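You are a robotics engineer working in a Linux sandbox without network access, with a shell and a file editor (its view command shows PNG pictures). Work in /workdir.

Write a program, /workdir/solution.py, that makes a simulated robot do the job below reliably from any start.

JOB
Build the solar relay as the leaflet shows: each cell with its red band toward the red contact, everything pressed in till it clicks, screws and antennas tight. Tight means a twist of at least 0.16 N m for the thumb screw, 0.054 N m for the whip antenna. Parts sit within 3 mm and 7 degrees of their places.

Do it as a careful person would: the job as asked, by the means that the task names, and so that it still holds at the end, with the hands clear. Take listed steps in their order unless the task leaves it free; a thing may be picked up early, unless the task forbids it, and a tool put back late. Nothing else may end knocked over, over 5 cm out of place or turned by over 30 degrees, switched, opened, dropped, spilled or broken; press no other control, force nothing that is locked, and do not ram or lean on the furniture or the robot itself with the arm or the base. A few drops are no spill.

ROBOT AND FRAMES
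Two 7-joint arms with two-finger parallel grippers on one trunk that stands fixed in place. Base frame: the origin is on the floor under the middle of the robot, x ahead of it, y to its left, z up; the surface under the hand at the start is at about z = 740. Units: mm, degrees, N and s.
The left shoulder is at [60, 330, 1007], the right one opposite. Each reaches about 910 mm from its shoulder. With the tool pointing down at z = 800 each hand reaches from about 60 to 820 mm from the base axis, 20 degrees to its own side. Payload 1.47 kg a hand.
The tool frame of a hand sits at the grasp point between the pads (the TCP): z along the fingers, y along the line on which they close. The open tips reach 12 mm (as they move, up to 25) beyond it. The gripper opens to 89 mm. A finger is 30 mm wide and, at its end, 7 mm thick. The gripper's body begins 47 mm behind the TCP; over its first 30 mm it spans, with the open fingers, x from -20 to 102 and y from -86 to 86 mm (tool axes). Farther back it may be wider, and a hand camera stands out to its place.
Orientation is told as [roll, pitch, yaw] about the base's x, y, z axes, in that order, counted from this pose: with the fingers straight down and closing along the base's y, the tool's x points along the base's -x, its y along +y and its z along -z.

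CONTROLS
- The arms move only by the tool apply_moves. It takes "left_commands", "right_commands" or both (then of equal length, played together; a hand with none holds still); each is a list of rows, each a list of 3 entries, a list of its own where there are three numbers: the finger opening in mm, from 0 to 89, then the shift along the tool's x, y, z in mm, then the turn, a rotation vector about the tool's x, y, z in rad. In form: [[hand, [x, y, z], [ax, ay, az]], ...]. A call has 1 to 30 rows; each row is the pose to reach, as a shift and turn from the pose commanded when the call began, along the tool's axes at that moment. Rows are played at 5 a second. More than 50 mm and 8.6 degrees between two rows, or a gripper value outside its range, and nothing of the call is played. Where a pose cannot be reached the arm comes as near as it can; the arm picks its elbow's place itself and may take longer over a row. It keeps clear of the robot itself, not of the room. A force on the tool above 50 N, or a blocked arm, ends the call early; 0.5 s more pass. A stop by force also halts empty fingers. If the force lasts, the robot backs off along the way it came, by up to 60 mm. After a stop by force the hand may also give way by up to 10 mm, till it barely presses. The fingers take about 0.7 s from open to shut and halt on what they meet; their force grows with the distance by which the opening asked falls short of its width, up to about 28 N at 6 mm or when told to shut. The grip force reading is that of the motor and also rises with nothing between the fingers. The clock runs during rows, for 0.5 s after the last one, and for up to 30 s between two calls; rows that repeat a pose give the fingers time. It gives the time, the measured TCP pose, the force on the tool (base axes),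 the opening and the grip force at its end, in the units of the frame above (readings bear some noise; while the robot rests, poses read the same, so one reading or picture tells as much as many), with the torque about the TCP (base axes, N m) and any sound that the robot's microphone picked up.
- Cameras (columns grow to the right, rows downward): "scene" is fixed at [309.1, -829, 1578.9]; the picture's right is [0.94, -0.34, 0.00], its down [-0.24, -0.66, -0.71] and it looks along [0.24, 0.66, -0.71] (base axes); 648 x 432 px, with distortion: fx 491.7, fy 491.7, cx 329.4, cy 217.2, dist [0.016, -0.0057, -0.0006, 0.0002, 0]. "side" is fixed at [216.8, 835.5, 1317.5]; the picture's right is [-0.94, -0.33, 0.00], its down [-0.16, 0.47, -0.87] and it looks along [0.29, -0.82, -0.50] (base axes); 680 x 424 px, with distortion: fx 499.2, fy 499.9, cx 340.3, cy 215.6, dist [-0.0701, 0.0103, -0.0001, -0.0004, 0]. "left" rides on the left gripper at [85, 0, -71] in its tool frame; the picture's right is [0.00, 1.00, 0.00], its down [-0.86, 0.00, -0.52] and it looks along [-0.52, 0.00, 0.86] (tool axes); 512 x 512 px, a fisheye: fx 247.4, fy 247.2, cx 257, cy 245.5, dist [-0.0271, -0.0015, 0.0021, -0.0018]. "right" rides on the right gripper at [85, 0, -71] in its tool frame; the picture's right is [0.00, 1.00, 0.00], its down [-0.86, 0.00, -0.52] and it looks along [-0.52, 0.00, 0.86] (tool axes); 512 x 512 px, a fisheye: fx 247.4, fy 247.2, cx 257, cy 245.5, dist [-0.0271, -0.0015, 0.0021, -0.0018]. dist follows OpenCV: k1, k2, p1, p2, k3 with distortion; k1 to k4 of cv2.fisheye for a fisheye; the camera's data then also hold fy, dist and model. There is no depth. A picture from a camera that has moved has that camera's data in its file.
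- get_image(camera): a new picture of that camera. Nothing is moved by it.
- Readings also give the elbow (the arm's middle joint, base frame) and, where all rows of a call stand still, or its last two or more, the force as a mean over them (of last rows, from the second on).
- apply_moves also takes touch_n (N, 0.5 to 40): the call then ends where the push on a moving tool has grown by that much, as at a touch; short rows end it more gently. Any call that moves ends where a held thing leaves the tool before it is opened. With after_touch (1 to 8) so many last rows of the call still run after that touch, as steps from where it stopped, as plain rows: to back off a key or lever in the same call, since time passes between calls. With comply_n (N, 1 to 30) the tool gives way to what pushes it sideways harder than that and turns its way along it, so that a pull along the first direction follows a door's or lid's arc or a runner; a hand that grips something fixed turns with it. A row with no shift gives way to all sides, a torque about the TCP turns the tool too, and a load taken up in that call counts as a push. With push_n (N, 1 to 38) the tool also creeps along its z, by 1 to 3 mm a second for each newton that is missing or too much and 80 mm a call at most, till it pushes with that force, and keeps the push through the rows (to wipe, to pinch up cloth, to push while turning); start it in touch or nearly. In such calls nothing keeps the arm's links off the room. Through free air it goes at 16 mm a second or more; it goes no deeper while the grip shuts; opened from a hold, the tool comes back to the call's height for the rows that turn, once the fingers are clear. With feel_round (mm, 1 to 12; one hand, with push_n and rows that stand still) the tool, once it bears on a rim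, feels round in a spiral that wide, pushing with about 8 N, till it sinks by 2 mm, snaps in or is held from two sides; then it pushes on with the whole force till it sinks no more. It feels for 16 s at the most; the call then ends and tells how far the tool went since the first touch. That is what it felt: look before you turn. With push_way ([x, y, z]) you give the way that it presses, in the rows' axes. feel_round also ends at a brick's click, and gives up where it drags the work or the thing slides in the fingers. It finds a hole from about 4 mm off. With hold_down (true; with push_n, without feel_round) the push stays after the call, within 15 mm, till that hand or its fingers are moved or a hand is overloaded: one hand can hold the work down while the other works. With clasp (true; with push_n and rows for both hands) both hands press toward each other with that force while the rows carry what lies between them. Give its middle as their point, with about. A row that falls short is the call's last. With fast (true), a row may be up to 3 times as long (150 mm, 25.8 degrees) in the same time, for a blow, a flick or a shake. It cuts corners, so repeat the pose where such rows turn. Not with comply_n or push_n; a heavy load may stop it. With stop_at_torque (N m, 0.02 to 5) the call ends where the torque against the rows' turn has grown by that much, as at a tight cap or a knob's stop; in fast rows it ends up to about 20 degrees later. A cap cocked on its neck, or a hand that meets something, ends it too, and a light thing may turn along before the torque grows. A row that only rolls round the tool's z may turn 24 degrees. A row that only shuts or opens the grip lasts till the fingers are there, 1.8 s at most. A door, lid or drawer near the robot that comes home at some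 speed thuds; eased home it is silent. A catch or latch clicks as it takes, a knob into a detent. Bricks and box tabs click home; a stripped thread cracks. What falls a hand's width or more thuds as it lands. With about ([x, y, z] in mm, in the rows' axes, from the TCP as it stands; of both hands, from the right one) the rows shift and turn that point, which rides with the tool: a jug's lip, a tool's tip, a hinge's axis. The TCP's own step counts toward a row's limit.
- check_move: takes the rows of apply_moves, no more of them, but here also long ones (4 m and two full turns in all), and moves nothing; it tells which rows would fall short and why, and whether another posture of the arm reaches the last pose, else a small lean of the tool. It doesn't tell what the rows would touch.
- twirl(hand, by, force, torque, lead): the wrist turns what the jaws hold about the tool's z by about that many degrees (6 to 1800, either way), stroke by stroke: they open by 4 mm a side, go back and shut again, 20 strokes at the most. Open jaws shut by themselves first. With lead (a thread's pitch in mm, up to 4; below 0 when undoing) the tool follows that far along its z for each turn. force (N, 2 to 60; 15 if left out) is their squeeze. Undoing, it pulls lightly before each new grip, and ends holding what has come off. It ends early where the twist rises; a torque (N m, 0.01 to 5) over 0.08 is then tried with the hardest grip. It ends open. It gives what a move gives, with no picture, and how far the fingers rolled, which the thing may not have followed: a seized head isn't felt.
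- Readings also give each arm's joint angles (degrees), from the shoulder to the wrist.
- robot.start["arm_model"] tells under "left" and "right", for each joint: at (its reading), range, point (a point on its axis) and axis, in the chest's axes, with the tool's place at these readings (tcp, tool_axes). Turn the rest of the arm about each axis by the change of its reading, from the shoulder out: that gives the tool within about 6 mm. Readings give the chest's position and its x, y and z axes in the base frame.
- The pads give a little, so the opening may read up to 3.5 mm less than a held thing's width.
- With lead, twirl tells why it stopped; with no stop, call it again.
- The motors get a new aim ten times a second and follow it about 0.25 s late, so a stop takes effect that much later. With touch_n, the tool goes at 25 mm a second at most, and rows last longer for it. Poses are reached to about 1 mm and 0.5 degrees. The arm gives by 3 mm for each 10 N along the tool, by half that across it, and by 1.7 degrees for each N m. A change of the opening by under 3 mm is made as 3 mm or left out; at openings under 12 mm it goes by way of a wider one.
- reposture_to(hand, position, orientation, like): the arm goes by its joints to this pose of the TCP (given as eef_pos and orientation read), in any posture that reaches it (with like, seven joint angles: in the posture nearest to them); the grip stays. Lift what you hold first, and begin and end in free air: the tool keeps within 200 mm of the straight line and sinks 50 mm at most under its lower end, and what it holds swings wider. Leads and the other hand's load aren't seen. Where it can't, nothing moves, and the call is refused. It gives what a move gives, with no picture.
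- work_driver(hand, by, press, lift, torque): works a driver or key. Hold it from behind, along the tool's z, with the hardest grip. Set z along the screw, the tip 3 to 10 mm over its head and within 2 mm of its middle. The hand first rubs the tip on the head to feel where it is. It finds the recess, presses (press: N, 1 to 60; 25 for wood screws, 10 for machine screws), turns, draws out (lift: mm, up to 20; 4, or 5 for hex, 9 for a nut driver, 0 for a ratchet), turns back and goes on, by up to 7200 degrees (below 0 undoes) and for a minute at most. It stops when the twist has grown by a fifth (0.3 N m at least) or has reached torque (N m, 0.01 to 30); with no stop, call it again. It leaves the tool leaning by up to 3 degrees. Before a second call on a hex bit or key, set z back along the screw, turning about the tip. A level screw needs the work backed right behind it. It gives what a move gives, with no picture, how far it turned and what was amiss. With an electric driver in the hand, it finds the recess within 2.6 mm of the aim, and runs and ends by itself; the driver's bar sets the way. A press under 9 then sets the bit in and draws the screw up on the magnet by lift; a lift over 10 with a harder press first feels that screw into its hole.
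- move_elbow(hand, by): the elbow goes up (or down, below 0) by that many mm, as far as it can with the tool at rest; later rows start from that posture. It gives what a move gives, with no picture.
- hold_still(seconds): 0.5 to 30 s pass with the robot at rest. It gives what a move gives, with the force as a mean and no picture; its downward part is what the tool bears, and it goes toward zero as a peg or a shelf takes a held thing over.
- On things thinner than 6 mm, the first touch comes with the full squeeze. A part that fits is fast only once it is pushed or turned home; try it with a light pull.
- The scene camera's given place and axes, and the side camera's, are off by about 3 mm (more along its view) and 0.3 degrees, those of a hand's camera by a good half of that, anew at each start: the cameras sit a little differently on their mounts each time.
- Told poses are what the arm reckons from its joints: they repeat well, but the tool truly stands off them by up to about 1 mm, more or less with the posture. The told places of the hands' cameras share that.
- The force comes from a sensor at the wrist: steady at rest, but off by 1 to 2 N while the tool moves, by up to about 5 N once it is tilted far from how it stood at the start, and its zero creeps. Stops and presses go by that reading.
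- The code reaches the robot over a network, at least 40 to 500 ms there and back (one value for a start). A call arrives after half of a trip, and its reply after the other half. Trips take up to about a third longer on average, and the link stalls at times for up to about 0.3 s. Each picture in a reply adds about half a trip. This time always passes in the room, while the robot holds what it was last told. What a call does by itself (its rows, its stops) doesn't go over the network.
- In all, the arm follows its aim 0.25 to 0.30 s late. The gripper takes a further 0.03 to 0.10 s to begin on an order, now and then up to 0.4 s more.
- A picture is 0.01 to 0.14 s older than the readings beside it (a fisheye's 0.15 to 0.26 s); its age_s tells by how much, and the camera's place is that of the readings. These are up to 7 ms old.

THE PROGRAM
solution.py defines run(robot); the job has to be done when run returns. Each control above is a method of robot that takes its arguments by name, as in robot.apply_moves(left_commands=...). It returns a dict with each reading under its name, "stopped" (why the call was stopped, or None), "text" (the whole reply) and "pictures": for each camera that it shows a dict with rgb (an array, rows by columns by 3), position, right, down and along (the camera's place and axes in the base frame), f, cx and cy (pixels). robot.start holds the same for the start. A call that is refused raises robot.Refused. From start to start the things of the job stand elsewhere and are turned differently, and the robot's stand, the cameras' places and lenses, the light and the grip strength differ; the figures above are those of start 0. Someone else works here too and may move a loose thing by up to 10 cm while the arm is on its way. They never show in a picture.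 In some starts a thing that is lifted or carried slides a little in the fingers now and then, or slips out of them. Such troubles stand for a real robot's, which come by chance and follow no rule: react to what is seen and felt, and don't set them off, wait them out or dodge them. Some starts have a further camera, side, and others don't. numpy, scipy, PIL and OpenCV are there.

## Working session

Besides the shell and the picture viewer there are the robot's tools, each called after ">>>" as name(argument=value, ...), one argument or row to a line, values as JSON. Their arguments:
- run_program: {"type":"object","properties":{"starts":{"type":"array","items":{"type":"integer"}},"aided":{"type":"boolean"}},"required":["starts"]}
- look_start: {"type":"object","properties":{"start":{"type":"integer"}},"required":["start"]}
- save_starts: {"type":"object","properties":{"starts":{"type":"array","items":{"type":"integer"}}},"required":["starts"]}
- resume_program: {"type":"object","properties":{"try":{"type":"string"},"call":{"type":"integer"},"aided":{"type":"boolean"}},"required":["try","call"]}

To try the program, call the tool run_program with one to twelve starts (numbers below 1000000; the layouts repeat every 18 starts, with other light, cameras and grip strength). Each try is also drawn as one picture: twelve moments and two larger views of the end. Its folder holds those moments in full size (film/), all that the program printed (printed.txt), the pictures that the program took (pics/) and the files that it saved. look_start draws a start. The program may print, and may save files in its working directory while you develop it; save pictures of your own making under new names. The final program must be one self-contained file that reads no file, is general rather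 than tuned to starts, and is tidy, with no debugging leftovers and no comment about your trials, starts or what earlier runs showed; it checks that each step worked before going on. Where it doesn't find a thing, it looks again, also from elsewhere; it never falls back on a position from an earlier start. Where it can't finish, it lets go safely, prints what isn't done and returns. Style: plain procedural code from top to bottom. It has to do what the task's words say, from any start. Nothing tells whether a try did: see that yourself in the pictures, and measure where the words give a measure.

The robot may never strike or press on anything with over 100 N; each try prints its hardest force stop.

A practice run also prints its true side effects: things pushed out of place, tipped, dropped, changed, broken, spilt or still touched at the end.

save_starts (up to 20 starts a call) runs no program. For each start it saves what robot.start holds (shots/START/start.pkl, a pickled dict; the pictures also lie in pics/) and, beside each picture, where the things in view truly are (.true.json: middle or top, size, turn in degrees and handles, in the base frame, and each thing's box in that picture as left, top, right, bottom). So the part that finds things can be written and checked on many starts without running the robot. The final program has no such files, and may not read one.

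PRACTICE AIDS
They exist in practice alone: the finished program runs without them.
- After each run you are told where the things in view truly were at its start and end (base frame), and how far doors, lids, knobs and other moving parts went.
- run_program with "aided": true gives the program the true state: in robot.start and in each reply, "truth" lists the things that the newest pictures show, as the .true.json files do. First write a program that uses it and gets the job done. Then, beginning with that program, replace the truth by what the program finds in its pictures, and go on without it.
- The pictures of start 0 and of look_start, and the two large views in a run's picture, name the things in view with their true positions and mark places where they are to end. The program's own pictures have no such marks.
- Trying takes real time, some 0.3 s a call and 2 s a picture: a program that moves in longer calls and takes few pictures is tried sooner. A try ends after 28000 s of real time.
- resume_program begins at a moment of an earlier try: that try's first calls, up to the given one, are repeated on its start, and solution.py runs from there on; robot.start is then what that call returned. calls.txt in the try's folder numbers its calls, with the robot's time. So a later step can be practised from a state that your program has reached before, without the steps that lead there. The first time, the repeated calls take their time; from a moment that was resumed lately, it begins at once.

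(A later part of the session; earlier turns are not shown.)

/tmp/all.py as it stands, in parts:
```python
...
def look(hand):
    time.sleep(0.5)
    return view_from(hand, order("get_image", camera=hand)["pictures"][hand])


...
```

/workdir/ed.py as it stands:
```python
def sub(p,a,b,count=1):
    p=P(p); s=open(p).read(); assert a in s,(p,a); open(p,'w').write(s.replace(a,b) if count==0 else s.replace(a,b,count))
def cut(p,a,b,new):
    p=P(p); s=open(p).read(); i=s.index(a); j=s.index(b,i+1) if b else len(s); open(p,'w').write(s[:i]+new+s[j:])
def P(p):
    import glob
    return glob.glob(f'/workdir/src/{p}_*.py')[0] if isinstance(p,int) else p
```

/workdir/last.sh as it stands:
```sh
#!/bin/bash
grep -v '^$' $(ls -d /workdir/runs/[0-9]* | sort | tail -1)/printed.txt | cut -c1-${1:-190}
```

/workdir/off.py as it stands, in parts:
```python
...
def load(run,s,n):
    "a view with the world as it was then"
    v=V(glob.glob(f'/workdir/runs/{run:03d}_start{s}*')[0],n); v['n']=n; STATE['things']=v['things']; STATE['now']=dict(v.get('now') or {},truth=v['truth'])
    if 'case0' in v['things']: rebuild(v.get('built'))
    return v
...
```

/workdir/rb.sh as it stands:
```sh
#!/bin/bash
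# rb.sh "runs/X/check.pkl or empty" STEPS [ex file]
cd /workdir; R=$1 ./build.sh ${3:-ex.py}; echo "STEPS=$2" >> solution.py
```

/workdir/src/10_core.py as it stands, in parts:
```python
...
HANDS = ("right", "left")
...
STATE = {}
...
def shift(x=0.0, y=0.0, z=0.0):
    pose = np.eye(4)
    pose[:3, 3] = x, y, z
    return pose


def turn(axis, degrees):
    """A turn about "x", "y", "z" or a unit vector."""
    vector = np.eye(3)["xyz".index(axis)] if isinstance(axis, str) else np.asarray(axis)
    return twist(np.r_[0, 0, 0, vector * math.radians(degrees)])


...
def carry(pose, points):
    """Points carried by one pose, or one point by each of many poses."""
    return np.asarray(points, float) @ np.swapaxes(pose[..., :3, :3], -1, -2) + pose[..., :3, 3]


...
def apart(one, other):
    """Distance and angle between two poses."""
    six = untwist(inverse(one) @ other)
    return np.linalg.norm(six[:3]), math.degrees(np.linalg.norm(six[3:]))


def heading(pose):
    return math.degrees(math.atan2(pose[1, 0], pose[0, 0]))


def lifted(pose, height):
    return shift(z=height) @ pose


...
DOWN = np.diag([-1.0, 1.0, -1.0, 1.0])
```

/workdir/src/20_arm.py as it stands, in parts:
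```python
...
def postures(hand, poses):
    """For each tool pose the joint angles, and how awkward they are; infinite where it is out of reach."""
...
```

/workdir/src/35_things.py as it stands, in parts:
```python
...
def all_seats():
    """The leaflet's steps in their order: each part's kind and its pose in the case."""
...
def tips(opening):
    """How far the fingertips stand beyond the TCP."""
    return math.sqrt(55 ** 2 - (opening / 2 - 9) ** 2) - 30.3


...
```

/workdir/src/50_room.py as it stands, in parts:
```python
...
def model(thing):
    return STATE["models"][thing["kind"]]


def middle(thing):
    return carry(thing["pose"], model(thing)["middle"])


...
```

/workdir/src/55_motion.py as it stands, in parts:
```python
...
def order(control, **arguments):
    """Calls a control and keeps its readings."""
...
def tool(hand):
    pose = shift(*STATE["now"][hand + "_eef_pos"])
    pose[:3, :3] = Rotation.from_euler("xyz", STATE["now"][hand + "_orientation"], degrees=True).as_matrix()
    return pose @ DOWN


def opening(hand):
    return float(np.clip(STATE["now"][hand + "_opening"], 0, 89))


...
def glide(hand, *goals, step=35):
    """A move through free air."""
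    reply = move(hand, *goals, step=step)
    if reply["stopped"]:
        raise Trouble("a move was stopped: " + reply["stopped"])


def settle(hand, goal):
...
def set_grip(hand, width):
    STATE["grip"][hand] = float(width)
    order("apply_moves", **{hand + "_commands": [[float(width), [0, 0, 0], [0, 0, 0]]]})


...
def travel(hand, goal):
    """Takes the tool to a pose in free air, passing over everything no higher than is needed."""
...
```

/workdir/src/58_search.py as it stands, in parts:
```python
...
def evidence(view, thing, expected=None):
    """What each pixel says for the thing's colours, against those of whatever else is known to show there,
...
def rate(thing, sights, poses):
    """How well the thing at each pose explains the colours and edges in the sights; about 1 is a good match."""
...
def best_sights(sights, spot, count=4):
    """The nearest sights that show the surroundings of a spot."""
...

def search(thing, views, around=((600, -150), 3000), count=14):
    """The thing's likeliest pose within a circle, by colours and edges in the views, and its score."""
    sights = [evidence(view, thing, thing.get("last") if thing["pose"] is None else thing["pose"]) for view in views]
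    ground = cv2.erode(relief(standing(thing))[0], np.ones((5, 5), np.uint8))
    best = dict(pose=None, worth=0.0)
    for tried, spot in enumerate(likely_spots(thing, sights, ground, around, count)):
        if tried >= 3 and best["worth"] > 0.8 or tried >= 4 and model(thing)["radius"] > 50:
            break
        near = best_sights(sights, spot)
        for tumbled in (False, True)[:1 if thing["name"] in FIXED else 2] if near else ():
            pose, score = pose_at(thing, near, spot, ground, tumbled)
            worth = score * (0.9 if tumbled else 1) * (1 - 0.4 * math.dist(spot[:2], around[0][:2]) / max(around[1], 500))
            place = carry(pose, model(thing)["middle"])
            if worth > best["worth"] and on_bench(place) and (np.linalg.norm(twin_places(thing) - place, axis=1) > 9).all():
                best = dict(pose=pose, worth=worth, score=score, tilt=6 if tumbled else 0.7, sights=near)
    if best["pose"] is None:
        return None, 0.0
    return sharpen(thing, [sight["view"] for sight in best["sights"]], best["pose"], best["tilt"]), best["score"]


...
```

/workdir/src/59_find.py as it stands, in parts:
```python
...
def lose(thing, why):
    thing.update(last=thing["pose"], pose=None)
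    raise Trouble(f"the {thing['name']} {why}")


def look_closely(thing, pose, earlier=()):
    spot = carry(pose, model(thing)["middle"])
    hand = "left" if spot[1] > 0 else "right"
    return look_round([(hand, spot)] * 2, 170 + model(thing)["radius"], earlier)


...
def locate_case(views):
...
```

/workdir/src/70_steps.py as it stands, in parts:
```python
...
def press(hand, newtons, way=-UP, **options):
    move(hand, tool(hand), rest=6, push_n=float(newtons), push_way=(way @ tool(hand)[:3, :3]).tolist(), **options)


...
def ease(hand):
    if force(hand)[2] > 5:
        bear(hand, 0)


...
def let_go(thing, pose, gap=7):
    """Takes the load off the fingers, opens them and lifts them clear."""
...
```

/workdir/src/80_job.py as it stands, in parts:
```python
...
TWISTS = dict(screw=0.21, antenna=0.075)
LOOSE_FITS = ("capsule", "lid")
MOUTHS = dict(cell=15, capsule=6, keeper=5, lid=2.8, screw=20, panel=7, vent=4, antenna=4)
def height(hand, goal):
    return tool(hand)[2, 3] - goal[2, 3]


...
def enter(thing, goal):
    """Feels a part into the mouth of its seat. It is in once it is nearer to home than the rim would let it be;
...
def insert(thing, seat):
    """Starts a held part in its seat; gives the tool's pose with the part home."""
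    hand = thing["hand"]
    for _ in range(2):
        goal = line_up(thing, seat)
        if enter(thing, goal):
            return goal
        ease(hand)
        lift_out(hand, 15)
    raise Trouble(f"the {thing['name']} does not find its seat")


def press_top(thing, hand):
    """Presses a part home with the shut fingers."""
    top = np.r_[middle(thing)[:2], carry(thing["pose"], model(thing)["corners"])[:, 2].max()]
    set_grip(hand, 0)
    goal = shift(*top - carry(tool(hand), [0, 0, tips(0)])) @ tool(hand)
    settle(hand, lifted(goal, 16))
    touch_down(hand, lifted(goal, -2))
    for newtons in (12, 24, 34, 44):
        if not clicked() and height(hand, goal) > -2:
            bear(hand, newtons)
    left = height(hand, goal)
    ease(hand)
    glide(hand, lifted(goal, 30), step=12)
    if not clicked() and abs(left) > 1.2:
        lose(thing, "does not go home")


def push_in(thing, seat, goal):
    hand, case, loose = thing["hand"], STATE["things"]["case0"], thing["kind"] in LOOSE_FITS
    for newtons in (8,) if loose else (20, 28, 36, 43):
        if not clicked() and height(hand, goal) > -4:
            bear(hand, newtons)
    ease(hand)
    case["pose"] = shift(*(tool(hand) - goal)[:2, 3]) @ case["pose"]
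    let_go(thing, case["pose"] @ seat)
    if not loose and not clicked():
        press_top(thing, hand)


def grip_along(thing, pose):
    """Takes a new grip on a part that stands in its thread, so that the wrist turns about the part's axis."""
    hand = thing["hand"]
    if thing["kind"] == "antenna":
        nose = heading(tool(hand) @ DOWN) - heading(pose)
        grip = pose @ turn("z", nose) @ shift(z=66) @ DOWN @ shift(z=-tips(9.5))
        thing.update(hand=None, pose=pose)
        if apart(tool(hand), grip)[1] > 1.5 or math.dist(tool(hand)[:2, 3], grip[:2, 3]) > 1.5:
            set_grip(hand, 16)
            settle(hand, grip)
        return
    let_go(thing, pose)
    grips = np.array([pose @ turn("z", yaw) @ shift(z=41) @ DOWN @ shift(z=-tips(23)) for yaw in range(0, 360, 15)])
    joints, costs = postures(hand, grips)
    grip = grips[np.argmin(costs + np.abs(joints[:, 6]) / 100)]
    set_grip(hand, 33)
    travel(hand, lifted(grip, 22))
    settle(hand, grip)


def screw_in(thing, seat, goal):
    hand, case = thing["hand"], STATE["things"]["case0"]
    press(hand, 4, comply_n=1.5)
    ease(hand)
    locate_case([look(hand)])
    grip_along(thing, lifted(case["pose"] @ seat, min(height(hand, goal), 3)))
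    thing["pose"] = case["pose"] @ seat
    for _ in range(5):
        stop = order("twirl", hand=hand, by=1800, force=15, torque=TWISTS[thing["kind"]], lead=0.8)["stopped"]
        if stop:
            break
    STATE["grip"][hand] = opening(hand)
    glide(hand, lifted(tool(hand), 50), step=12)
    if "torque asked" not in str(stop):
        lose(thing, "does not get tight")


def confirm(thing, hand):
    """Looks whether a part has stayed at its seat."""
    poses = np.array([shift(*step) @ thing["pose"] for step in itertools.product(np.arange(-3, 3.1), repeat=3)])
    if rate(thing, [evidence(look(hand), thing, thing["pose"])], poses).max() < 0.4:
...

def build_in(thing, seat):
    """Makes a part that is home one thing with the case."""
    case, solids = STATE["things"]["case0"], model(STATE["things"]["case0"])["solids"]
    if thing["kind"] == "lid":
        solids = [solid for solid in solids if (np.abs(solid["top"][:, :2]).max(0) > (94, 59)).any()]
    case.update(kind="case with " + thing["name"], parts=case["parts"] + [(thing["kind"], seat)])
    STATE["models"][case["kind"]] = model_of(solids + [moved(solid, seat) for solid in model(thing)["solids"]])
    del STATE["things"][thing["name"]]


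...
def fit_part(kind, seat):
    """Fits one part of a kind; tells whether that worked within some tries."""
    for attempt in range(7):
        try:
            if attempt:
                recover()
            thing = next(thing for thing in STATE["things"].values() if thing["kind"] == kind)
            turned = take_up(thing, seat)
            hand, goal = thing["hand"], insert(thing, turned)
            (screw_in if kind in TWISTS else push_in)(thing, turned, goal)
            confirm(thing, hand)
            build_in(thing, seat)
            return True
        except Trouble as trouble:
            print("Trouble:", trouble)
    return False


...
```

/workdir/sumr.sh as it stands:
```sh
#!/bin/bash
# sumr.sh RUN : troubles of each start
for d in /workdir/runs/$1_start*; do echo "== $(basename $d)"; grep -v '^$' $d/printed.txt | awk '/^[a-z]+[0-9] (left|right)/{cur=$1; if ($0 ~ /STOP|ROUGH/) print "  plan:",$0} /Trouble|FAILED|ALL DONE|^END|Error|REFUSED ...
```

>>> resume_program(
  try="022_start3",
  call=97,
  aided=true,
)

```text
start 3: the program ran to its end; ended at 315 s after 52 calls; force stops 0; side effects: none; picture: runs/027_start3/film.png
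truly, at the start (base frame, mm): relay case middle [448.0, -171.0, 758.0], turned 84.0 degrees; drying capsule middle [653.0, -59.0, 755.0], turned -178.0 degrees; drying capsule middle [436.0, 120.0, 755.0], turned 21.0 degrees; relay lid middle [546.0, -462.0, 765.0], turned -101.0 degrees; radio module middle [704.0, -25.0, 749.0], turned 41.0 degrees; position module middle [371.0, 57.0, 749.0], turned 86.0 degrees; charger module middle [667.0, -134.0, 750.0], turned 59.0 degrees; sensor module middle [862.0, 117.0, 750.0], turned -52.0 degrees; lithium cell middle [599.0, 261.0, 749.0], turned -98.0 degrees; lithium cell middle [683.0, 330.0, 749.0], turned -114.0 degrees; fuse middle [434.0, -10.0, 743.0], turned -180.0 degrees; cell keeper middle [720.0, 210.0, 746.0], turned 129.0 degrees; cell keeper middle [730.0, 24.0, 746.0], turned 4.0 degrees; thumb screw middle [609.0, -112.0, 751.0], turned -111.0 degrees; thumb screw middle [572.0, -179.0, 751.0], turned -20.0 degrees; vent cap middle [728.0, -529.0, 749.0], turned 51.0 degrees
truly, at the end (base frame, mm): relay case middle [446.0, -172.0, 758.0], turned 84.0 degrees; drying capsule middle [653.0, -59.0, 755.0], turned -178.0 degrees; drying capsule middle [436.0, 120.0, 755.0], turned 21.0 degrees; relay lid middle [546.0, -462.0, 765.0], turned -101.0 degrees; radio module middle [423.0, -147.0, 758.0], turned 84.0 degrees; position module middle [427.0, -103.0, 758.0], turned 84.0 degrees; charger module middle [475.0, -153.0, 758.0], turned 84.0 degrees; sensor module middle [479.0, -109.0, 759.0], turned 84.0 degrees; lithium cell middle [599.0, 261.0, 749.0], turned -98.0 degrees; lithium cell middle [683.0, 330.0, 749.0], turned -114.0 degrees; fuse middle [434.0, -10.0, 743.0], turned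 -180.0 degrees; cell keeper middle [720.0, 210.0, 746.0], turned 129.0 degrees; cell keeper middle [730.0, 24.0, 746.0], turned 4.0 degrees; thumb screw middle [609.0, -112.0, 751.0], turned -111.0 degrees; thumb screw middle [572.0, -179.0, 751.0], turned -20.0 degrees; vent cap middle [728.0, -529.0, 749.0], turned 51.0 degrees
```

```bash
cd /workdir && ./last.sh | cut -c1-230 | head -12
```

```text
sensor0 left cost 3.1 lean 49 w 30 at [862.9 117.5 749.8] ROUGH t 206.6 call 97 cpu 13
   search #29 sensor0 1.86 [-1.1 0.5 2.1 -0.2 0 0.7] up [0 0 1] ERR [-0.2 1 1.9] 0 tilt 0
   shut [0.2 0.2 0] F [0 0.1 0] open 28.3 t 238.8
     REFUSED reposture_to was refused: it found no way there; nothing moved [-4.8 10.8 0 134.9 39 72.7 -143] from [22.2 44.4 -0.2 74 -57.9 42.5 97]
   touch [-0.2 -0.2 4.5] F [0.3 0.6 0.8] open 28.3 t 253.6
   search #31 sensor0 1.77 [374.4 218.1 750] up [0 0 1] ERR [0.4 0.1 0] 0 tilt 0
sensor0 right cost 0.8 lean 0 w 14 at [374.4 218.1 749.8]  t 260.5 call 119 cpu 16
   search #33 sensor0 1.82 [-0.5 0.4 -0.2 -0.1 0 -0.5] up [0 0 1] ERR [-0.1 0.5 -0.4] 0 tilt 0
   shut [0.5 -0.1 0.2] F [0.3 0.2 0.4] open 14.1 t 284.6
   hold #34 [0 0 -0.5 0 0 0] ERR [0.3 0 -0.5] 0 tilt 1
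   case #34 [0.1 0.2 -0.1 -0.2 -0.3 -0.2] ERR [0 0.5 -0.3] 1 tilt 0
   hold #35 [0 0 0.5 0 0 0] ERR [0.6 -0.5 -0.1] 0 tilt 1
```

```bash
cd /workdir && export OMP_NUM_THREADS=1 && python - <<'E'
from ed import *
cut(80,'def grip_along','def build_in','''def grip_along(thing, pose):
    """Takes a new grip on a part that stands in its thread, so that the wrist turns about the part's axis.
    Gives the hand that has it."""
    hand, (level, width) = thing["hand"], TURNING_GRIPS[thing["kind"]]
    nose = heading(tool(hand) @ DOWN) - heading(pose)
    grips = np.array([pose @ turn("z", nose + yaw) @ shift(z=level) @ DOWN @ shift(z=-tips(width)) for yaw in range(0, 360, 15)])
    if thing["kind"] == "antenna" and np.isfinite(postures(hand, grips[:1])[1][0]):
        thing.update(hand=None, pose=pose)
        if apart(tool(hand), grips[0])[1] > 1.5 or math.dist(tool(hand)[:2, 3], grips[0, :2, 3]) > 1.5:
            set_grip(hand, width + 7)
            settle(hand, grips[0])
        return hand
    let_go(thing, pose)
    choices = []
    for side in HANDS:
        joints, costs = postures(side, grips)
        costs += np.abs(joints[:, 6]) / 100 + (side != hand)
        choices.append((costs.min(), side, costs.argmin()))
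    _, hand, best = min(choices)
    set_grip(hand, width + 10)
    travel(hand, lifted(grips[best], 40))
    settle(hand, grips[best])
    return hand


def screw_in(thing, seat, goal):
    """Screws a part tight that has entered its seat; gives the hand that is over it in the end."""
    hand, case = thing["hand"], STATE["things"]["case0"]
    press(hand, 4, comply_n=1.5)
    ease(hand)
    locate_case([look(hand)])
    hand = grip_along(thing, lifted(case["pose"] @ seat, np.clip(height(hand, goal), 0, 3)))
    thing["pose"] = case["pose"] @ seat
    for _ in range(5):
        stop = order("twirl", hand=hand, by=1800, force=15, torque=TWISTS[thing["kind"]], lead=0.8)["stopped"]
        if stop:
            break
    STATE["grip"][hand] = opening(hand)
    glide(hand, lifted(tool(hand), 50), step=12)
    if "torque asked" not in str(stop):
        lose(thing, "does not get tight")
    return hand


def confirm(thing, hand):
    """Looks whether a part has stayed at its seat; in doubt, from two more sides."""
    poses = np.array([shift(*step) @ thing["pose"] for step in itertools.product(np.arange(-3, 3.1), repeat=3)])

    def shows(views):
        return rate(thing, [evidence(view, thing, thing["pose"]) for view in views], poses).max() > 0.4

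    if not shows([look(hand)]) and not shows(look_closely(thing, thing["pose"])):
        lose(thing, "has not stayed at its seat")


''')
sub(80,'''def push_in(thing, seat, goal):
''','''def push_in(thing, seat, goal):
    """Pushes a part home that has entered its seat; gives the hand that is over it in the end."""
''')
sub(80,'''        press_top(thing, hand)

''','''        press_top(thing, hand)
    return hand

''')
sub(80,'''            hand, goal = thing["hand"], insert(thing, turned)
            (screw_in if kind in TWISTS else push_in)(thing, turned, goal)
''','''            hand = (screw_in if kind in TWISTS else push_in)(thing, turned, insert(thing, turned))
''')
sub(80,'''LOOSE_FITS =''','''TURNING_GRIPS = dict(screw=(41, 23), antenna=(66, 9.5))
LOOSE_FITS =''')
sub(80,'''        if enter(thing, goal):
''','''        thing["seat"] = goal @ thing["hold"]
        if enter(thing, goal):
''')
sub(58,'''    best = dict(pose=None, worth=0.0)
''','''    best = in_seat(thing, sights)
''')
sub(58,'''def search(thing''','''def in_seat(thing, sights):
    """The best pose of a part in the seat at which it was last tried, where it may lie deeper than on any top."""
    near = best_sights(sights, carry(thing["seat"], model(thing)["middle"])) if "seat" in thing else []
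    if not near:
        return dict(pose=None, worth=0.0)
    poses = np.array([shift(*step) @ thing["seat"] for step in itertools.product(range(-3, 4), range(-3, 4), range(9))])
    scores = rate(thing, near, poses)
    return dict(pose=poses[scores.argmax()], worth=scores.max(), score=scores.max(), tilt=0.7, sights=near)


def search(thing''')
E
cat > t10.py <<'E'
exec(open('off.py').read())
vs=[load(26,12,k) for k in (94,95)]; th=STATE['things']['screw0']; th['seat']=STATE['things']['case0']['pose']@all_seats()[12][1]
print(middle(th)); P,s=search(th,vs,(middle(th),25),count=1)
E
python t10.py; ./rb.sh "" "[]"
```

```text
[ 650.08264056 -139.60570162  782.96498375]
   search #None screw0 1.01 [1 0.5 0.7 0.1 0 0] up [0 0 1] ERR [1.1 0.9 -0.3] 4 tilt 0
2271 solution.py
```

```bash
cd /workdir && (timeout 9000 bash -c 'while true; do echo $(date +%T) $(free -m | awk "/Mem/{print \$3}") $(pgrep -fc python); sleep 20; done' > mem.log 2>&1 &) ; echo ok
```

```text
ok
```

>>> run_program(
  starts=[5,7,8,10,11,13,14,15],
  aided=true,
)

```text
start 5: the program ran to its end; ended at 1852 s after 744 calls; force stops 0; side effects: none; picture: runs/028_start5/film.png
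truly, at the start (base frame, mm): relay case middle [567.0, -179.0, 758.0], turned -85.0 degrees; drying capsule middle [461.0, -111.0, 755.0], turned -14.0 degrees; drying capsule middle [716.0, 276.0, 755.0], turned 146.0 degrees; relay lid middle [579.0, -484.0, 765.0], turned -109.0 degrees; radio module middle [742.0, -111.0, 749.0], turned -104.0 degrees; position module middle [438.0, -217.0, 749.0], turned -15.0 degrees; charger module middle [721.0, -23.0, 750.0], turned 8.0 degrees; sensor module middle [482.0, 233.0, 750.0], turned 168.0 degrees; lithium cell middle [435.0, 82.0, 749.0], turned 11.0 degrees; lithium cell middle [661.0, 294.0, 749.0], turned -19.0 degrees; fuse middle [408.0, -109.0, 743.0], turned 54.0 degrees; cell keeper middle [412.0, -28.0, 746.0], turned -15.0 degrees; cell keeper middle [691.0, 171.0, 746.0], turned -69.0 degrees; thumb screw middle [679.0, -133.0, 751.0], turned 175.0 degrees; thumb screw middle [876.0, -494.0, 751.0], turned 34.0 degrees; vent cap middle [743.0, -193.0, 749.0], turned 117.0 degrees
truly, at the end (base frame, mm): relay case middle [564.0, -176.0, 758.0], turned -86.0 degrees; drying capsule middle [519.0, -168.0, 759.0], turned 177.0 degrees; drying capsule middle [607.0, -162.0, 759.0], turned -41.0 degrees; relay lid middle [563.0, -177.0, 785.0], turned -86.0 degrees; radio module middle [591.0, -197.0, 758.0], turned -86.0 degrees; position module middle [594.0, -241.0, 758.0], turned -87.0 degrees; charger module middle [539.0, -200.0, 759.0], turned -86.0 degrees; sensor module middle [542.0, -244.0, 758.0], turned -86.0 degrees; lithium cell middle [562.0, -146.0, 757.0], turned -87.0 degrees; lithium cell middle [559.0, -109.0, 757.0], turned -87.0 degrees; fuse middle [513.0, -131.0, 762.0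], turned -86.0 degrees; cell keeper middle [539.0, -129.0, 773.0], turned 94.0 degrees; cell keeper middle [583.0, -126.0, 773.0], turned -87.0 degrees; thumb screw middle [550.0, -280.0, 779.0], turned -92.0 degrees; thumb screw middle [537.0, -75.0, 779.0], turned -131.0 degrees; vent cap middle [608.0, -174.0, 800.0], turned -25.0 degrees

start 7: the program ran to its end; ended at 1369 s after 570 calls; force stops 0; side effects: none; picture: runs/028_start7/film.png
truly, at the start (base frame, mm): relay case middle [603.0, -202.0, 758.0], turned -97.0 degrees; drying capsule middle [593.0, 279.0, 755.0], turned 101.0 degrees; drying capsule middle [683.0, 58.0, 755.0], turned 57.0 degrees; relay lid middle [610.0, -522.0, 765.0], turned 87.0 degrees; radio module middle [408.0, -198.0, 749.0], turned 15.0 degrees; position module middle [519.0, -45.0, 755.0], turned -46.0 degrees; charger module middle [496.0, 264.0, 750.0], turned -124.0 degrees; sensor module middle [709.0, -44.0, 750.0], turned 87.0 degrees; lithium cell middle [766.0, 132.0, 749.0], turned -97.0 degrees; lithium cell middle [325.0, 119.0, 749.0], turned 120.0 degrees; fuse middle [702.0, 160.0, 743.0], turned -96.0 degrees; cell keeper middle [730.0, 58.0, 746.0], turned 112.0 degrees; cell keeper middle [618.0, 208.0, 746.0], turned 73.0 degrees; thumb screw middle [747.0, -268.0, 751.0], turned 89.0 degrees; thumb screw middle [741.0, -339.0, 757.0], turned -134.0 degrees; vent cap middle [413.0, -400.0, 749.0], turned 9.0 degrees
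truly, at the end (base frame, mm): relay case middle [590.0, -197.0, 758.0], turned -96.0 degrees; drying capsule middle [635.0, -191.0, 759.0], turned 7.0 degrees; drying capsule middle [547.0, -182.0, 759.0], turned -12.0 degrees; relay lid middle [590.0, -197.0, 785.0], turned -96.0 degrees; radio module middle [614.0, -222.0, 758.0], turned -96.0 degrees; position module middle [609.0, -266.0, 758.0], turned -96.0 degrees; charger module middle [562.0, -216.0, 758.0], turned -96.0 degrees; sensor module middle [558.0, -260.0, 758.0], turned -96.0 degrees; lithium cell middle [597.0, -130.0, 757.0], turned -96.0 degrees; lithium cell middle [593.0, -167.0, 757.0], turned -96.0 degrees; fuse middle [548.0, -144.0, 762.0], turned -96.0 degrees; cell keeper middle [573.0, -146.0, 773.0], turned -96.0 degrees; cell keeper middle [617.0, -151.0, 773.0], turned -96.0 degrees; thumb screw middle [581.0, -93.0, 779.0], turned -125.0 degrees; thumb screw middle [560.0, -298.0, 779.0], turned -138.0 degrees; vent cap middle [635.0, -202.0, 800.0], turned -37.0 degrees

start 8: the program ran to its end; ended at 1709 s after 603 calls; force stops 0; side effects: none; picture: runs/028_start8/film.png
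truly, at the start (base frame, mm): relay case middle [660.0, -274.0, 758.0], turned -178.0 degrees; drying capsule middle [418.0, 59.0, 755.0], turned 74.0 degrees; drying capsule middle [515.0, -93.0, 761.0], turned 85.0 degrees; relay lid middle [503.0, -550.0, 765.0], turned -25.0 degrees; radio module middle [496.0, -183.0, 752.0], turned -87.0 degrees; position module middle [728.0, 149.0, 749.0], turned 79.0 degrees; charger module middle [735.0, -155.0, 750.0], turned -91.0 degrees; sensor module middle [581.0, -393.0, 750.0], turned 146.0 degrees; lithium cell middle [651.0, -19.0, 749.0], turned 62.0 degrees; lithium cell middle [485.0, 52.0, 749.0], turned -94.0 degrees; fuse middle [434.0, -148.0, 749.0], turned 74.0 degrees; cell keeper middle [592.0, 28.0, 746.0], turned 91.0 degrees; cell keeper middle [511.0, 184.0, 746.0], turned -52.0 degrees; thumb screw middle [710.0, -386.0, 751.0], turned 155.0 degrees; thumb screw middle [796.0, -567.0, 751.0], turned -96.0 degrees; vent cap middle [662.0, -456.0, 749.0], turned -103.0 degrees
truly, at the end (base frame, mm): relay case middle [653.0, -275.0, 758.0], turned -179.0 degrees; drying capsule middle [664.0, -231.0, 759.0], turned 98.0 degrees; drying capsule middle [665.0, -319.0, 759.0], turned 156.0 degrees; relay lid middle [653.0, -275.0, 785.0], turned -180.0 degrees; radio module middle [631.0, -301.0, 758.0], turned -180.0 degrees; position module middle [587.0, -301.0, 758.0], turned -179.0 degrees; charger module middle [631.0, -249.0, 759.0], turned -179.0 degrees; sensor module middle [587.0, -249.0, 758.0], turned -180.0 degrees; lithium cell middle [721.0, -274.0, 757.0], turned -180.0 degrees; lithium cell middle [683.0, -274.0, 757.0], turned -180.0 degrees; fuse middle [701.0, -226.0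, 762.0], turned 1.0 degrees; cell keeper middle [702.0, -296.0, 773.0], turned 1.0 degrees; cell keeper middle [702.0, -252.0, 773.0], turned -180.0 degrees; thumb screw middle [550.0, -256.0, 779.0], turned 108.0 degrees; thumb screw middle [756.0, -254.0, 779.0], turned -29.0 degrees; vent cap middle [654.0, -320.0, 800.0], turned 2.0 degrees

start 10: the program ran to its end; ended at 1497 s after 607 calls; force stops 0; side effects: none; picture: runs/028_start10/film.png
truly, at the start (base frame, mm): relay case middle [476.0, -280.0, 758.0], turned -160.0 degrees; drying capsule middle [597.0, -409.0, 755.0], turned 8.0 degrees; drying capsule middle [557.0, -163.0, 755.0], turned 8.0 degrees; relay lid middle [544.0, -538.0, 765.0], turned -14.0 degrees; radio module middle [421.0, 84.0, 749.0], turned 176.0 degrees; position module middle [363.0, -65.0, 749.0], turned 47.0 degrees; charger module middle [620.0, 165.0, 750.0], turned -76.0 degrees; sensor module middle [644.0, -359.0, 750.0], turned -118.0 degrees; lithium cell middle [735.0, -133.0, 749.0], turned -112.0 degrees; lithium cell middle [352.0, 117.0, 749.0], turned -17.0 degrees; fuse middle [666.0, 78.0, 743.0], turned -21.0 degrees; cell keeper middle [522.0, 157.0, 746.0], turned -52.0 degrees; cell keeper middle [441.0, 180.0, 746.0], turned -10.0 degrees; thumb screw middle [660.0, -189.0, 751.0], turned -117.0 degrees; thumb screw middle [756.0, -243.0, 751.0], turned 116.0 degrees; vent cap middle [677.0, -289.0, 749.0], turned -4.0 degrees
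truly, at the end (base frame, mm): relay case middle [467.0, -279.0, 758.0], turned -162.0 degrees; drying capsule middle [492.0, -317.0, 759.0], turned -147.0 degrees; drying capsule middle [464.0, -233.0, 759.0], turned 118.0 degrees; relay lid middle [466.0, -279.0, 785.0], turned -162.0 degrees; radio module middle [454.0, -311.0, 758.0], turned -162.0 degrees; position module middle [412.0, -325.0, 758.0], turned -162.0 degrees; charger module middle [438.0, -261.0, 759.0], turned -162.0 degrees; sensor module middle [396.0, -275.0, 758.0], turned -161.0 degrees; lithium cell middle [531.0, -258.0, 757.0], turned -162.0 degrees; lithium cell middle [495.0, -270.0, 757.0], turned -162.0 degrees; fuse middle [498.0, -218.0, 762.0], turned -161.0 degrees; cell keeper middle [520.0, -285.0, 773.0], turned -162.0 degrees; cell keeper middle [506.0, -243.0, 773.0], turned -162.0 degrees; thumb screw middle [558.0, -228.0, 779.0], turned -77.0 degrees; thumb screw middle [363.0, -293.0, 779.0], turned 174.0 degrees; vent cap middle [481.0, -322.0, 800.0], turned 7.0 degrees

start 11: the program ran to its end; ended at 1385 s after 578 calls; force stops 0; side effects: none; picture: runs/028_start11/film.png
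truly, at the start (base frame, mm): relay case middle [532.0, -164.0, 758.0], turned -8.0 degrees; drying capsule middle [702.0, -39.0, 755.0], turned -9.0 degrees; drying capsule middle [616.0, 268.0, 755.0], turned -102.0 degrees; relay lid middle [538.0, -416.0, 765.0], turned 7.0 degrees; radio module middle [423.0, -34.0, 749.0], turned -125.0 degrees; position module middle [432.0, 40.0, 749.0], turned -154.0 degrees; charger module middle [621.0, -5.0, 750.0], turned 10.0 degrees; sensor module middle [660.0, 161.0, 750.0], turned 112.0 degrees; lithium cell middle [372.0, 288.0, 749.0], turned 149.0 degrees; lithium cell middle [693.0, 56.0, 749.0], turned 78.0 degrees; fuse middle [723.0, 102.0, 743.0], turned 60.0 degrees; cell keeper middle [674.0, 394.0, 746.0], turned 82.0 degrees; cell keeper middle [675.0, 267.0, 746.0], turned 86.0 degrees; thumb screw middle [707.0, -213.0, 751.0], turned -58.0 degrees; thumb screw middle [631.0, -300.0, 751.0], turned -97.0 degrees; vent cap middle [693.0, -134.0, 749.0], turned -146.0 degrees
truly, at the end (base frame, mm): relay case middle [531.0, -164.0, 758.0], turned -9.0 degrees; drying capsule middle [527.0, -119.0, 759.0], turned -85.0 degrees; drying capsule middle [513.0, -205.0, 759.0], turned 4.0 degrees; relay lid middle [531.0, -164.0, 785.0], turned -9.0 degrees; radio module middle [557.0, -142.0, 758.0], turned -9.0 degrees; position module middle [601.0, -149.0, 758.0], turned -9.0 degrees; charger module middle [549.0, -193.0, 758.0], turned -9.0 degrees; sensor module middle [592.0, -200.0, 758.0], turned -9.0 degrees; lithium cell middle [464.0, -153.0, 757.0], turned -9.0 degrees; lithium cell middle [502.0, -159.0, 757.0], turned -9.0 degrees; fuse middle [475.0, -204.0, 762.0], turned -9.0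 degrees; cell keeper middle [479.0, -178.0, 773.0], turned 171.0 degrees; cell keeper middle [486.0, -135.0, 773.0], turned 171.0 degrees; thumb screw middle [630.0, -200.0, 779.0], turned 32.0 degrees; thumb screw middle [426.0, -168.0, 779.0], turned -53.0 degrees; vent cap middle [538.0, -120.0, 800.0], turned -51.0 degrees

start 13: the program ran to its end; ended at 1423 s after 564 calls; force stops 0; side effects: none; picture: runs/028_start13/film.png
truly, at the start (base frame, mm): relay case middle [613.0, -164.0, 758.0], turned 92.0 degrees; drying capsule middle [628.0, 227.0, 755.0], turned 54.0 degrees; drying capsule middle [704.0, -320.0, 755.0], turned -128.0 degrees; relay lid middle [397.0, -341.0, 765.0], turned 169.0 degrees; radio module middle [600.0, -10.0, 752.0], turned 60.0 degrees; position module middle [426.0, -128.0, 749.0], turned -157.0 degrees; charger module middle [749.0, 25.0, 750.0], turned 23.0 degrees; sensor module middle [742.0, -87.0, 750.0], turned -109.0 degrees; lithium cell middle [457.0, 220.0, 749.0], turned -180.0 degrees; lithium cell middle [422.0, -43.0, 749.0], turned 136.0 degrees; fuse middle [570.0, 296.0, 743.0], turned 72.0 degrees; cell keeper middle [340.0, -16.0, 746.0], turned 64.0 degrees; cell keeper middle [761.0, 238.0, 746.0], turned -123.0 degrees; thumb screw middle [489.0, -214.0, 751.0], turned -32.0 degrees; thumb screw middle [806.0, -456.0, 751.0], turned 42.0 degrees; vent cap middle [729.0, -247.0, 749.0], turned 10.0 degrees
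truly, at the end (base frame, mm): relay case middle [610.0, -163.0, 758.0], turned 90.0 degrees; drying capsule middle [566.0, -174.0, 759.0], turned -22.0 degrees; drying capsule middle [653.0, -174.0, 759.0], turned -46.0 degrees; relay lid middle [610.0, -163.0, 785.0], turned 90.0 degrees; radio module middle [584.0, -141.0, 758.0], turned 90.0 degrees; position module middle [583.0, -97.0, 758.0], turned 90.0 degrees; charger module middle [636.0, -141.0, 759.0], turned 89.0 degrees; sensor module middle [635.0, -97.0, 758.0], turned 90.0 degrees; lithium cell middle [610.0, -231.0, 757.0], turned 91.0 degrees; lithium cell middle [610.0, -193.0, 757.0], turned 90.0 degrees; fuse middle [658.0, -212.0, 762.0], turned 90.0 degrees; cell keeper middle [632.0, -212.0, 773.0], turned -90.0 degrees; cell keeper middle [588.0, -212.0, 773.0], turned 90.0 degrees; thumb screw middle [629.0, -60.0, 779.0], turned -146.0 degrees; thumb screw middle [630.0, -266.0, 779.0], turned 52.0 degrees; vent cap middle [565.0, -163.0, 800.0], turned 49.0 degrees

start 14: the program ran to its end; ended at 1526 s after 596 calls; force stops 0; side effects: none; picture: runs/028_start14/film.png
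truly, at the start (base frame, mm): relay case middle [516.0, -215.0, 758.0], turned 169.0 degrees; drying capsule middle [582.0, -75.0, 755.0], turned 79.0 degrees; drying capsule middle [696.0, -186.0, 755.0], turned -93.0 degrees; relay lid middle [501.0, -502.0, 765.0], turned 99.0 degrees; radio module middle [783.0, 229.0, 749.0], turned 52.0 degrees; position module middle [692.0, 263.0, 749.0], turned 53.0 degrees; charger module middle [479.0, -9.0, 750.0], turned -13.0 degrees; sensor module middle [555.0, 241.0, 750.0], turned -146.0 degrees; lithium cell middle [602.0, -18.0, 754.0], turned 25.0 degrees; lithium cell middle [737.0, 117.0, 749.0], turned 25.0 degrees; fuse middle [693.0, 209.0, 743.0], turned -173.0 degrees; cell keeper middle [535.0, 287.0, 746.0], turned 173.0 degrees; cell keeper middle [348.0, 133.0, 746.0], turned -158.0 degrees; thumb screw middle [747.0, -177.0, 751.0], turned 58.0 degrees; thumb screw middle [667.0, -96.0, 751.0], turned -10.0 degrees; vent cap middle [724.0, -231.0, 749.0], turned -89.0 degrees
truly, at the end (base frame, mm): relay case middle [513.0, -213.0, 758.0], turned 168.0 degrees; drying capsule middle [515.0, -259.0, 759.0], turned -68.0 degrees; drying capsule middle [534.0, -172.0, 759.0], turned 44.0 degrees; relay lid middle [514.0, -213.0, 785.0], turned 168.0 degrees; radio module middle [486.0, -234.0, 758.0], turned 168.0 degrees; position module middle [443.0, -225.0, 758.0], turned 168.0 degrees; charger module middle [497.0, -184.0, 759.0], turned 168.0 degrees; sensor module middle [454.0, -174.0, 758.0], turned 167.0 degrees; lithium cell middle [580.0, -227.0, 757.0], turned 168.0 degrees; lithium cell middle [543.0, -219.0, 757.0], turned 167.0 degrees; fuse middle [571.0, -176.0, 762.0],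 turned -12.0 degrees; cell keeper middle [557.0, -245.0, 773.0], turned 168.0 degrees; cell keeper middle [566.0, -202.0, 773.0], turned -12.0 degrees; thumb screw middle [618.0, -215.0, 779.0], turned 172.0 degrees; thumb screw middle [417.0, -172.0, 779.0], turned -14.0 degrees; vent cap middle [504.0, -257.0, 800.0], turned -109.0 degrees

start 15: the program ran to its end; ended at 1649 s after 600 calls; force stops 0; side effects: none; picture: runs/028_start15/film.png
truly, at the start (base frame, mm): relay case middle [582.0, -165.0, 758.0], turned -90.0 degrees; drying capsule middle [693.0, -226.0, 755.0], turned -150.0 degrees; drying capsule middle [467.0, -120.0, 755.0], turned 130.0 degrees; relay lid middle [474.0, -450.0, 765.0], turned -136.0 degrees; radio module middle [749.0, -26.0, 749.0], turned 62.0 degrees; position module middle [430.0, -38.0, 749.0], turned -120.0 degrees; charger module middle [381.0, 83.0, 750.0], turned 141.0 degrees; sensor module middle [402.0, -156.0, 750.0], turned 143.0 degrees; lithium cell middle [486.0, 43.0, 753.0], turned -77.0 degrees; lithium cell middle [709.0, 21.0, 749.0], turned 91.0 degrees; fuse middle [618.0, 324.0, 743.0], turned 14.0 degrees; cell keeper middle [338.0, -101.0, 746.0], turned -94.0 degrees; cell keeper middle [607.0, 215.0, 746.0], turned 150.0 degrees; thumb screw middle [802.0, -392.0, 751.0], turned 35.0 degrees; thumb screw middle [743.0, -94.0, 751.0], turned -118.0 degrees; vent cap middle [745.0, -274.0, 749.0], turned 66.0 degrees
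truly, at the end (base frame, mm): relay case middle [575.0, -168.0, 758.0], turned -90.0 degrees; drying capsule middle [618.0, -156.0, 759.0], turned -133.0 degrees; drying capsule middle [531.0, -156.0, 759.0], turned 97.0 degrees; relay lid middle [575.0, -167.0, 785.0], turned -90.0 degrees; radio module middle [601.0, -189.0, 758.0], turned -90.0 degrees; position module middle [601.0, -234.0, 758.0], turned -90.0 degrees; charger module middle [549.0, -190.0, 758.0], turned -90.0 degrees; sensor module middle [549.0, -234.0, 758.0], turned -90.0 degrees; lithium cell middle [575.0, -138.0, 757.0], turned -90.0 degrees; lithium cell middle [575.0, -100.0, 757.0], turned -90.0 degrees; fuse middle [527.0, -119.0, 762.0], turned 90.0 degrees; cell keeper middle [553.0, -119.0, 773.0], turned 90.0 degrees; cell keeper middle [597.0, -119.0, 773.0], turned -90.0 degrees; thumb screw middle [555.0, -271.0, 779.0], turned -150.0 degrees; thumb screw middle [555.0, -65.0, 779.0], turned -51.0 degrees; vent cap middle [620.0, -167.0, 800.0], turned -3.0 degrees
```

```bash
cd /workdir; sort -k2 -n mem.log | tail -1; ./sumr.sh 028 | grep -v REFUSED
```

```text
19:11:23 2614 35
== 028_start10
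  [charger0] Trouble: the charger0 is not where it was
  plan: charger0 left cost 6.5 lean 1 w 16 at [708.2 145.6 750.1] STOP t 173.1 call 85 cpu 99
  [charger0] Trouble: the fingers missed the charger
  plan: charger0 left cost 7.4 lean 25 w 16 at [706.1 145.7 750.6] STOP t 196.2 call 96 cpu 102
  plan: charger0 left cost 6.9 lean 9 w 16 at [723.8 115.7 750.3] STOP t 203.7 call 101 cpu 106
  [charger0] Trouble: the fingers missed the charger
  plan: charger0 left cost 9.3 lean 12 w 28 at [724.1 116.4 750.1] STOP t 223.8 call 114 cpu 110
  plan: panel0 right cost 4.4 lean 64 w 60 at [858.6 1.8 748.6] ROUGH t 1117.3 call 477 cpu 208
  [antenna1] ALL DONE
  [antenna1] END t 1496.6 cpu 248.392450081
  rolled  1090.0 1029.0 1060.0 1080.0 26.0 1070.0 1.0 1052.0
== 028_start11
  [sensor0] Trouble: the fingers missed the sensor
  plan: screw1 right cost 7.5 lean 0 w 23 at [706.3 -212.5 751.5] STOP t 819.9 call 408 cpu 176
  [antenna1] ALL DONE
  [antenna1] END t 1384.9 cpu 220.585661052
  rolled  1080.0 1080.0 23.0 1080.0 1080.0 19.0 1048.0 1061.0
== 028_start13
  plan: keeper0 left cost 4.7 lean 0 w 13 at [761.5 237.9 746.1] STOP t 487.4 call 274 cpu 141
  plan: screw0 right cost 7.6 lean 15 w 23 at [805.5 -456 751.5] STOP t 641.8 call 359 cpu 172
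  [antenna1] ALL DONE
  [antenna1] END t 1422.5 cpu 222.885598329
  rolled  1080.0 1080.0 10.0 1080.0 1080.0 30.0 1064.0 1054.0
== 028_start14
  plan: radio0 left cost 5.2 lean 10 w 16 at [783.7 230.2 749.3] STOP t 46.6 call 26 cpu 72
  plan: cell1 left cost 4.7 lean 0 w 18 at [738.6 117.8 749.1] STOP t 390.3 call 209 cpu 112
  plan: keeper0 left cost 3.8 lean 0 w 13 at [535.5 287.3 746.1] STOP t 557.6 call 299 cpu 142
  plan: screw0 right cost 7.5 lean 0 w 23 at [746.6 -178.2 751.5] STOP t 725.7 call 385 cpu 177
  [antenna1] ALL DONE
  [antenna1] END t 1525.7 cpu 228.975431393
  rolled  1090.0 1028.0 1080.0 1080.0 1.0 1040.0 20.0 1039.0
== 028_start15
  [capsule1] Trouble: the fingers missed the capsule
  [capsule1] Trouble: the capsule1 is not where it was
  plan: keeper1 left cost 56.8 lean 0 w 12 at [337.2 -101.3 746.5] STOP t 658.8 call 323 cpu 166
  plan: screw1 right cost 16.3 lean 18 w 5 at [802 -392.4 751.4] STOP t 1015.1 call 423 cpu 197
  [antenna1] ALL DONE
  [antenna1] END t 1648.7 cpu 242.743625434
  rolled  1070.0 1080.0 20.0 1060.0 1110.0 1.0 1073.0 1067.0
== 028_start5
  [charger0] Trouble: the charger0 slipped out of the fingers
  [cell1] Trouble: the cell1 slipped out of the fingers
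  plan: keeper1 left cost 12.1 lean 16 w 62 at [412.1 -28.3 752] STOP t 613.1 call 326 cpu 160
  plan: screw0 right cost 9.8 lean 25 w 23 at [876.4 -493.5 751.4] STOP t 724.3 call 379 cpu 185
  [screw0] Trouble: the screw0 slipped out of the fingers
  [screw0] Trouble: the screw0 does not find its seat
  [screw0] Trouble: the screw0 does not get tight
  plan: panel0 left cost 11.4 lean 40 w 56 at [833.5 95.5 748.6] STOP t 1500.3 call 624 cpu 235
  [antenna1] ALL DONE
  [antenna1] END t 1852.3 cpu 269.687906335
  rolled  0.0 1080.0 1080.0 33.0 1090.0 1029.0 1048.0 1068.0
== 028_start7
  plan: capsule0 left cost 4.4 lean 0 w 16 at [592.8 279 755] STOP t 370.3 call 217 cpu 124
  plan: screw1 right cost 9.5 lean 0 w 5 at [740.5 -338.6 756.9] STOP t 828.4 call 401 cpu 180
  [antenna1] ALL DONE
  [antenna1] END t 1369.4 cpu 224.226128047
  rolled  1080.0 1080.0 1.0 1100.0 1030.0 1064.0 1069.0
== 028_start8
  plan: position0 left cost 6.1 lean 0 w 17 at [727.7 148 749.3] STOP t 133.3 call 51 cpu 79
  plan: fuse0 right cost 16.7 lean 20 w 19 at [433.5 -149.3 749] STOP t 323.7 call 147 cpu 102
  plan: screw0 right cost 7.9 lean 18 w 23 at [794.3 -566.7 751.4] STOP t 784.5 call 367 cpu 174
  plan: panel0 right cost 3.6 lean 41 w 58 at [780.5 30.1 748.7] ROUGH t 1294.9 call 479 cpu 202
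  [antenna1] ALL DONE
  [antenna1] END t 1708.7 cpu 240.334548728
  rolled  1060.0 1080.0 20.0 1100.0 1029.0 1019.0 1060.0 1.0
```

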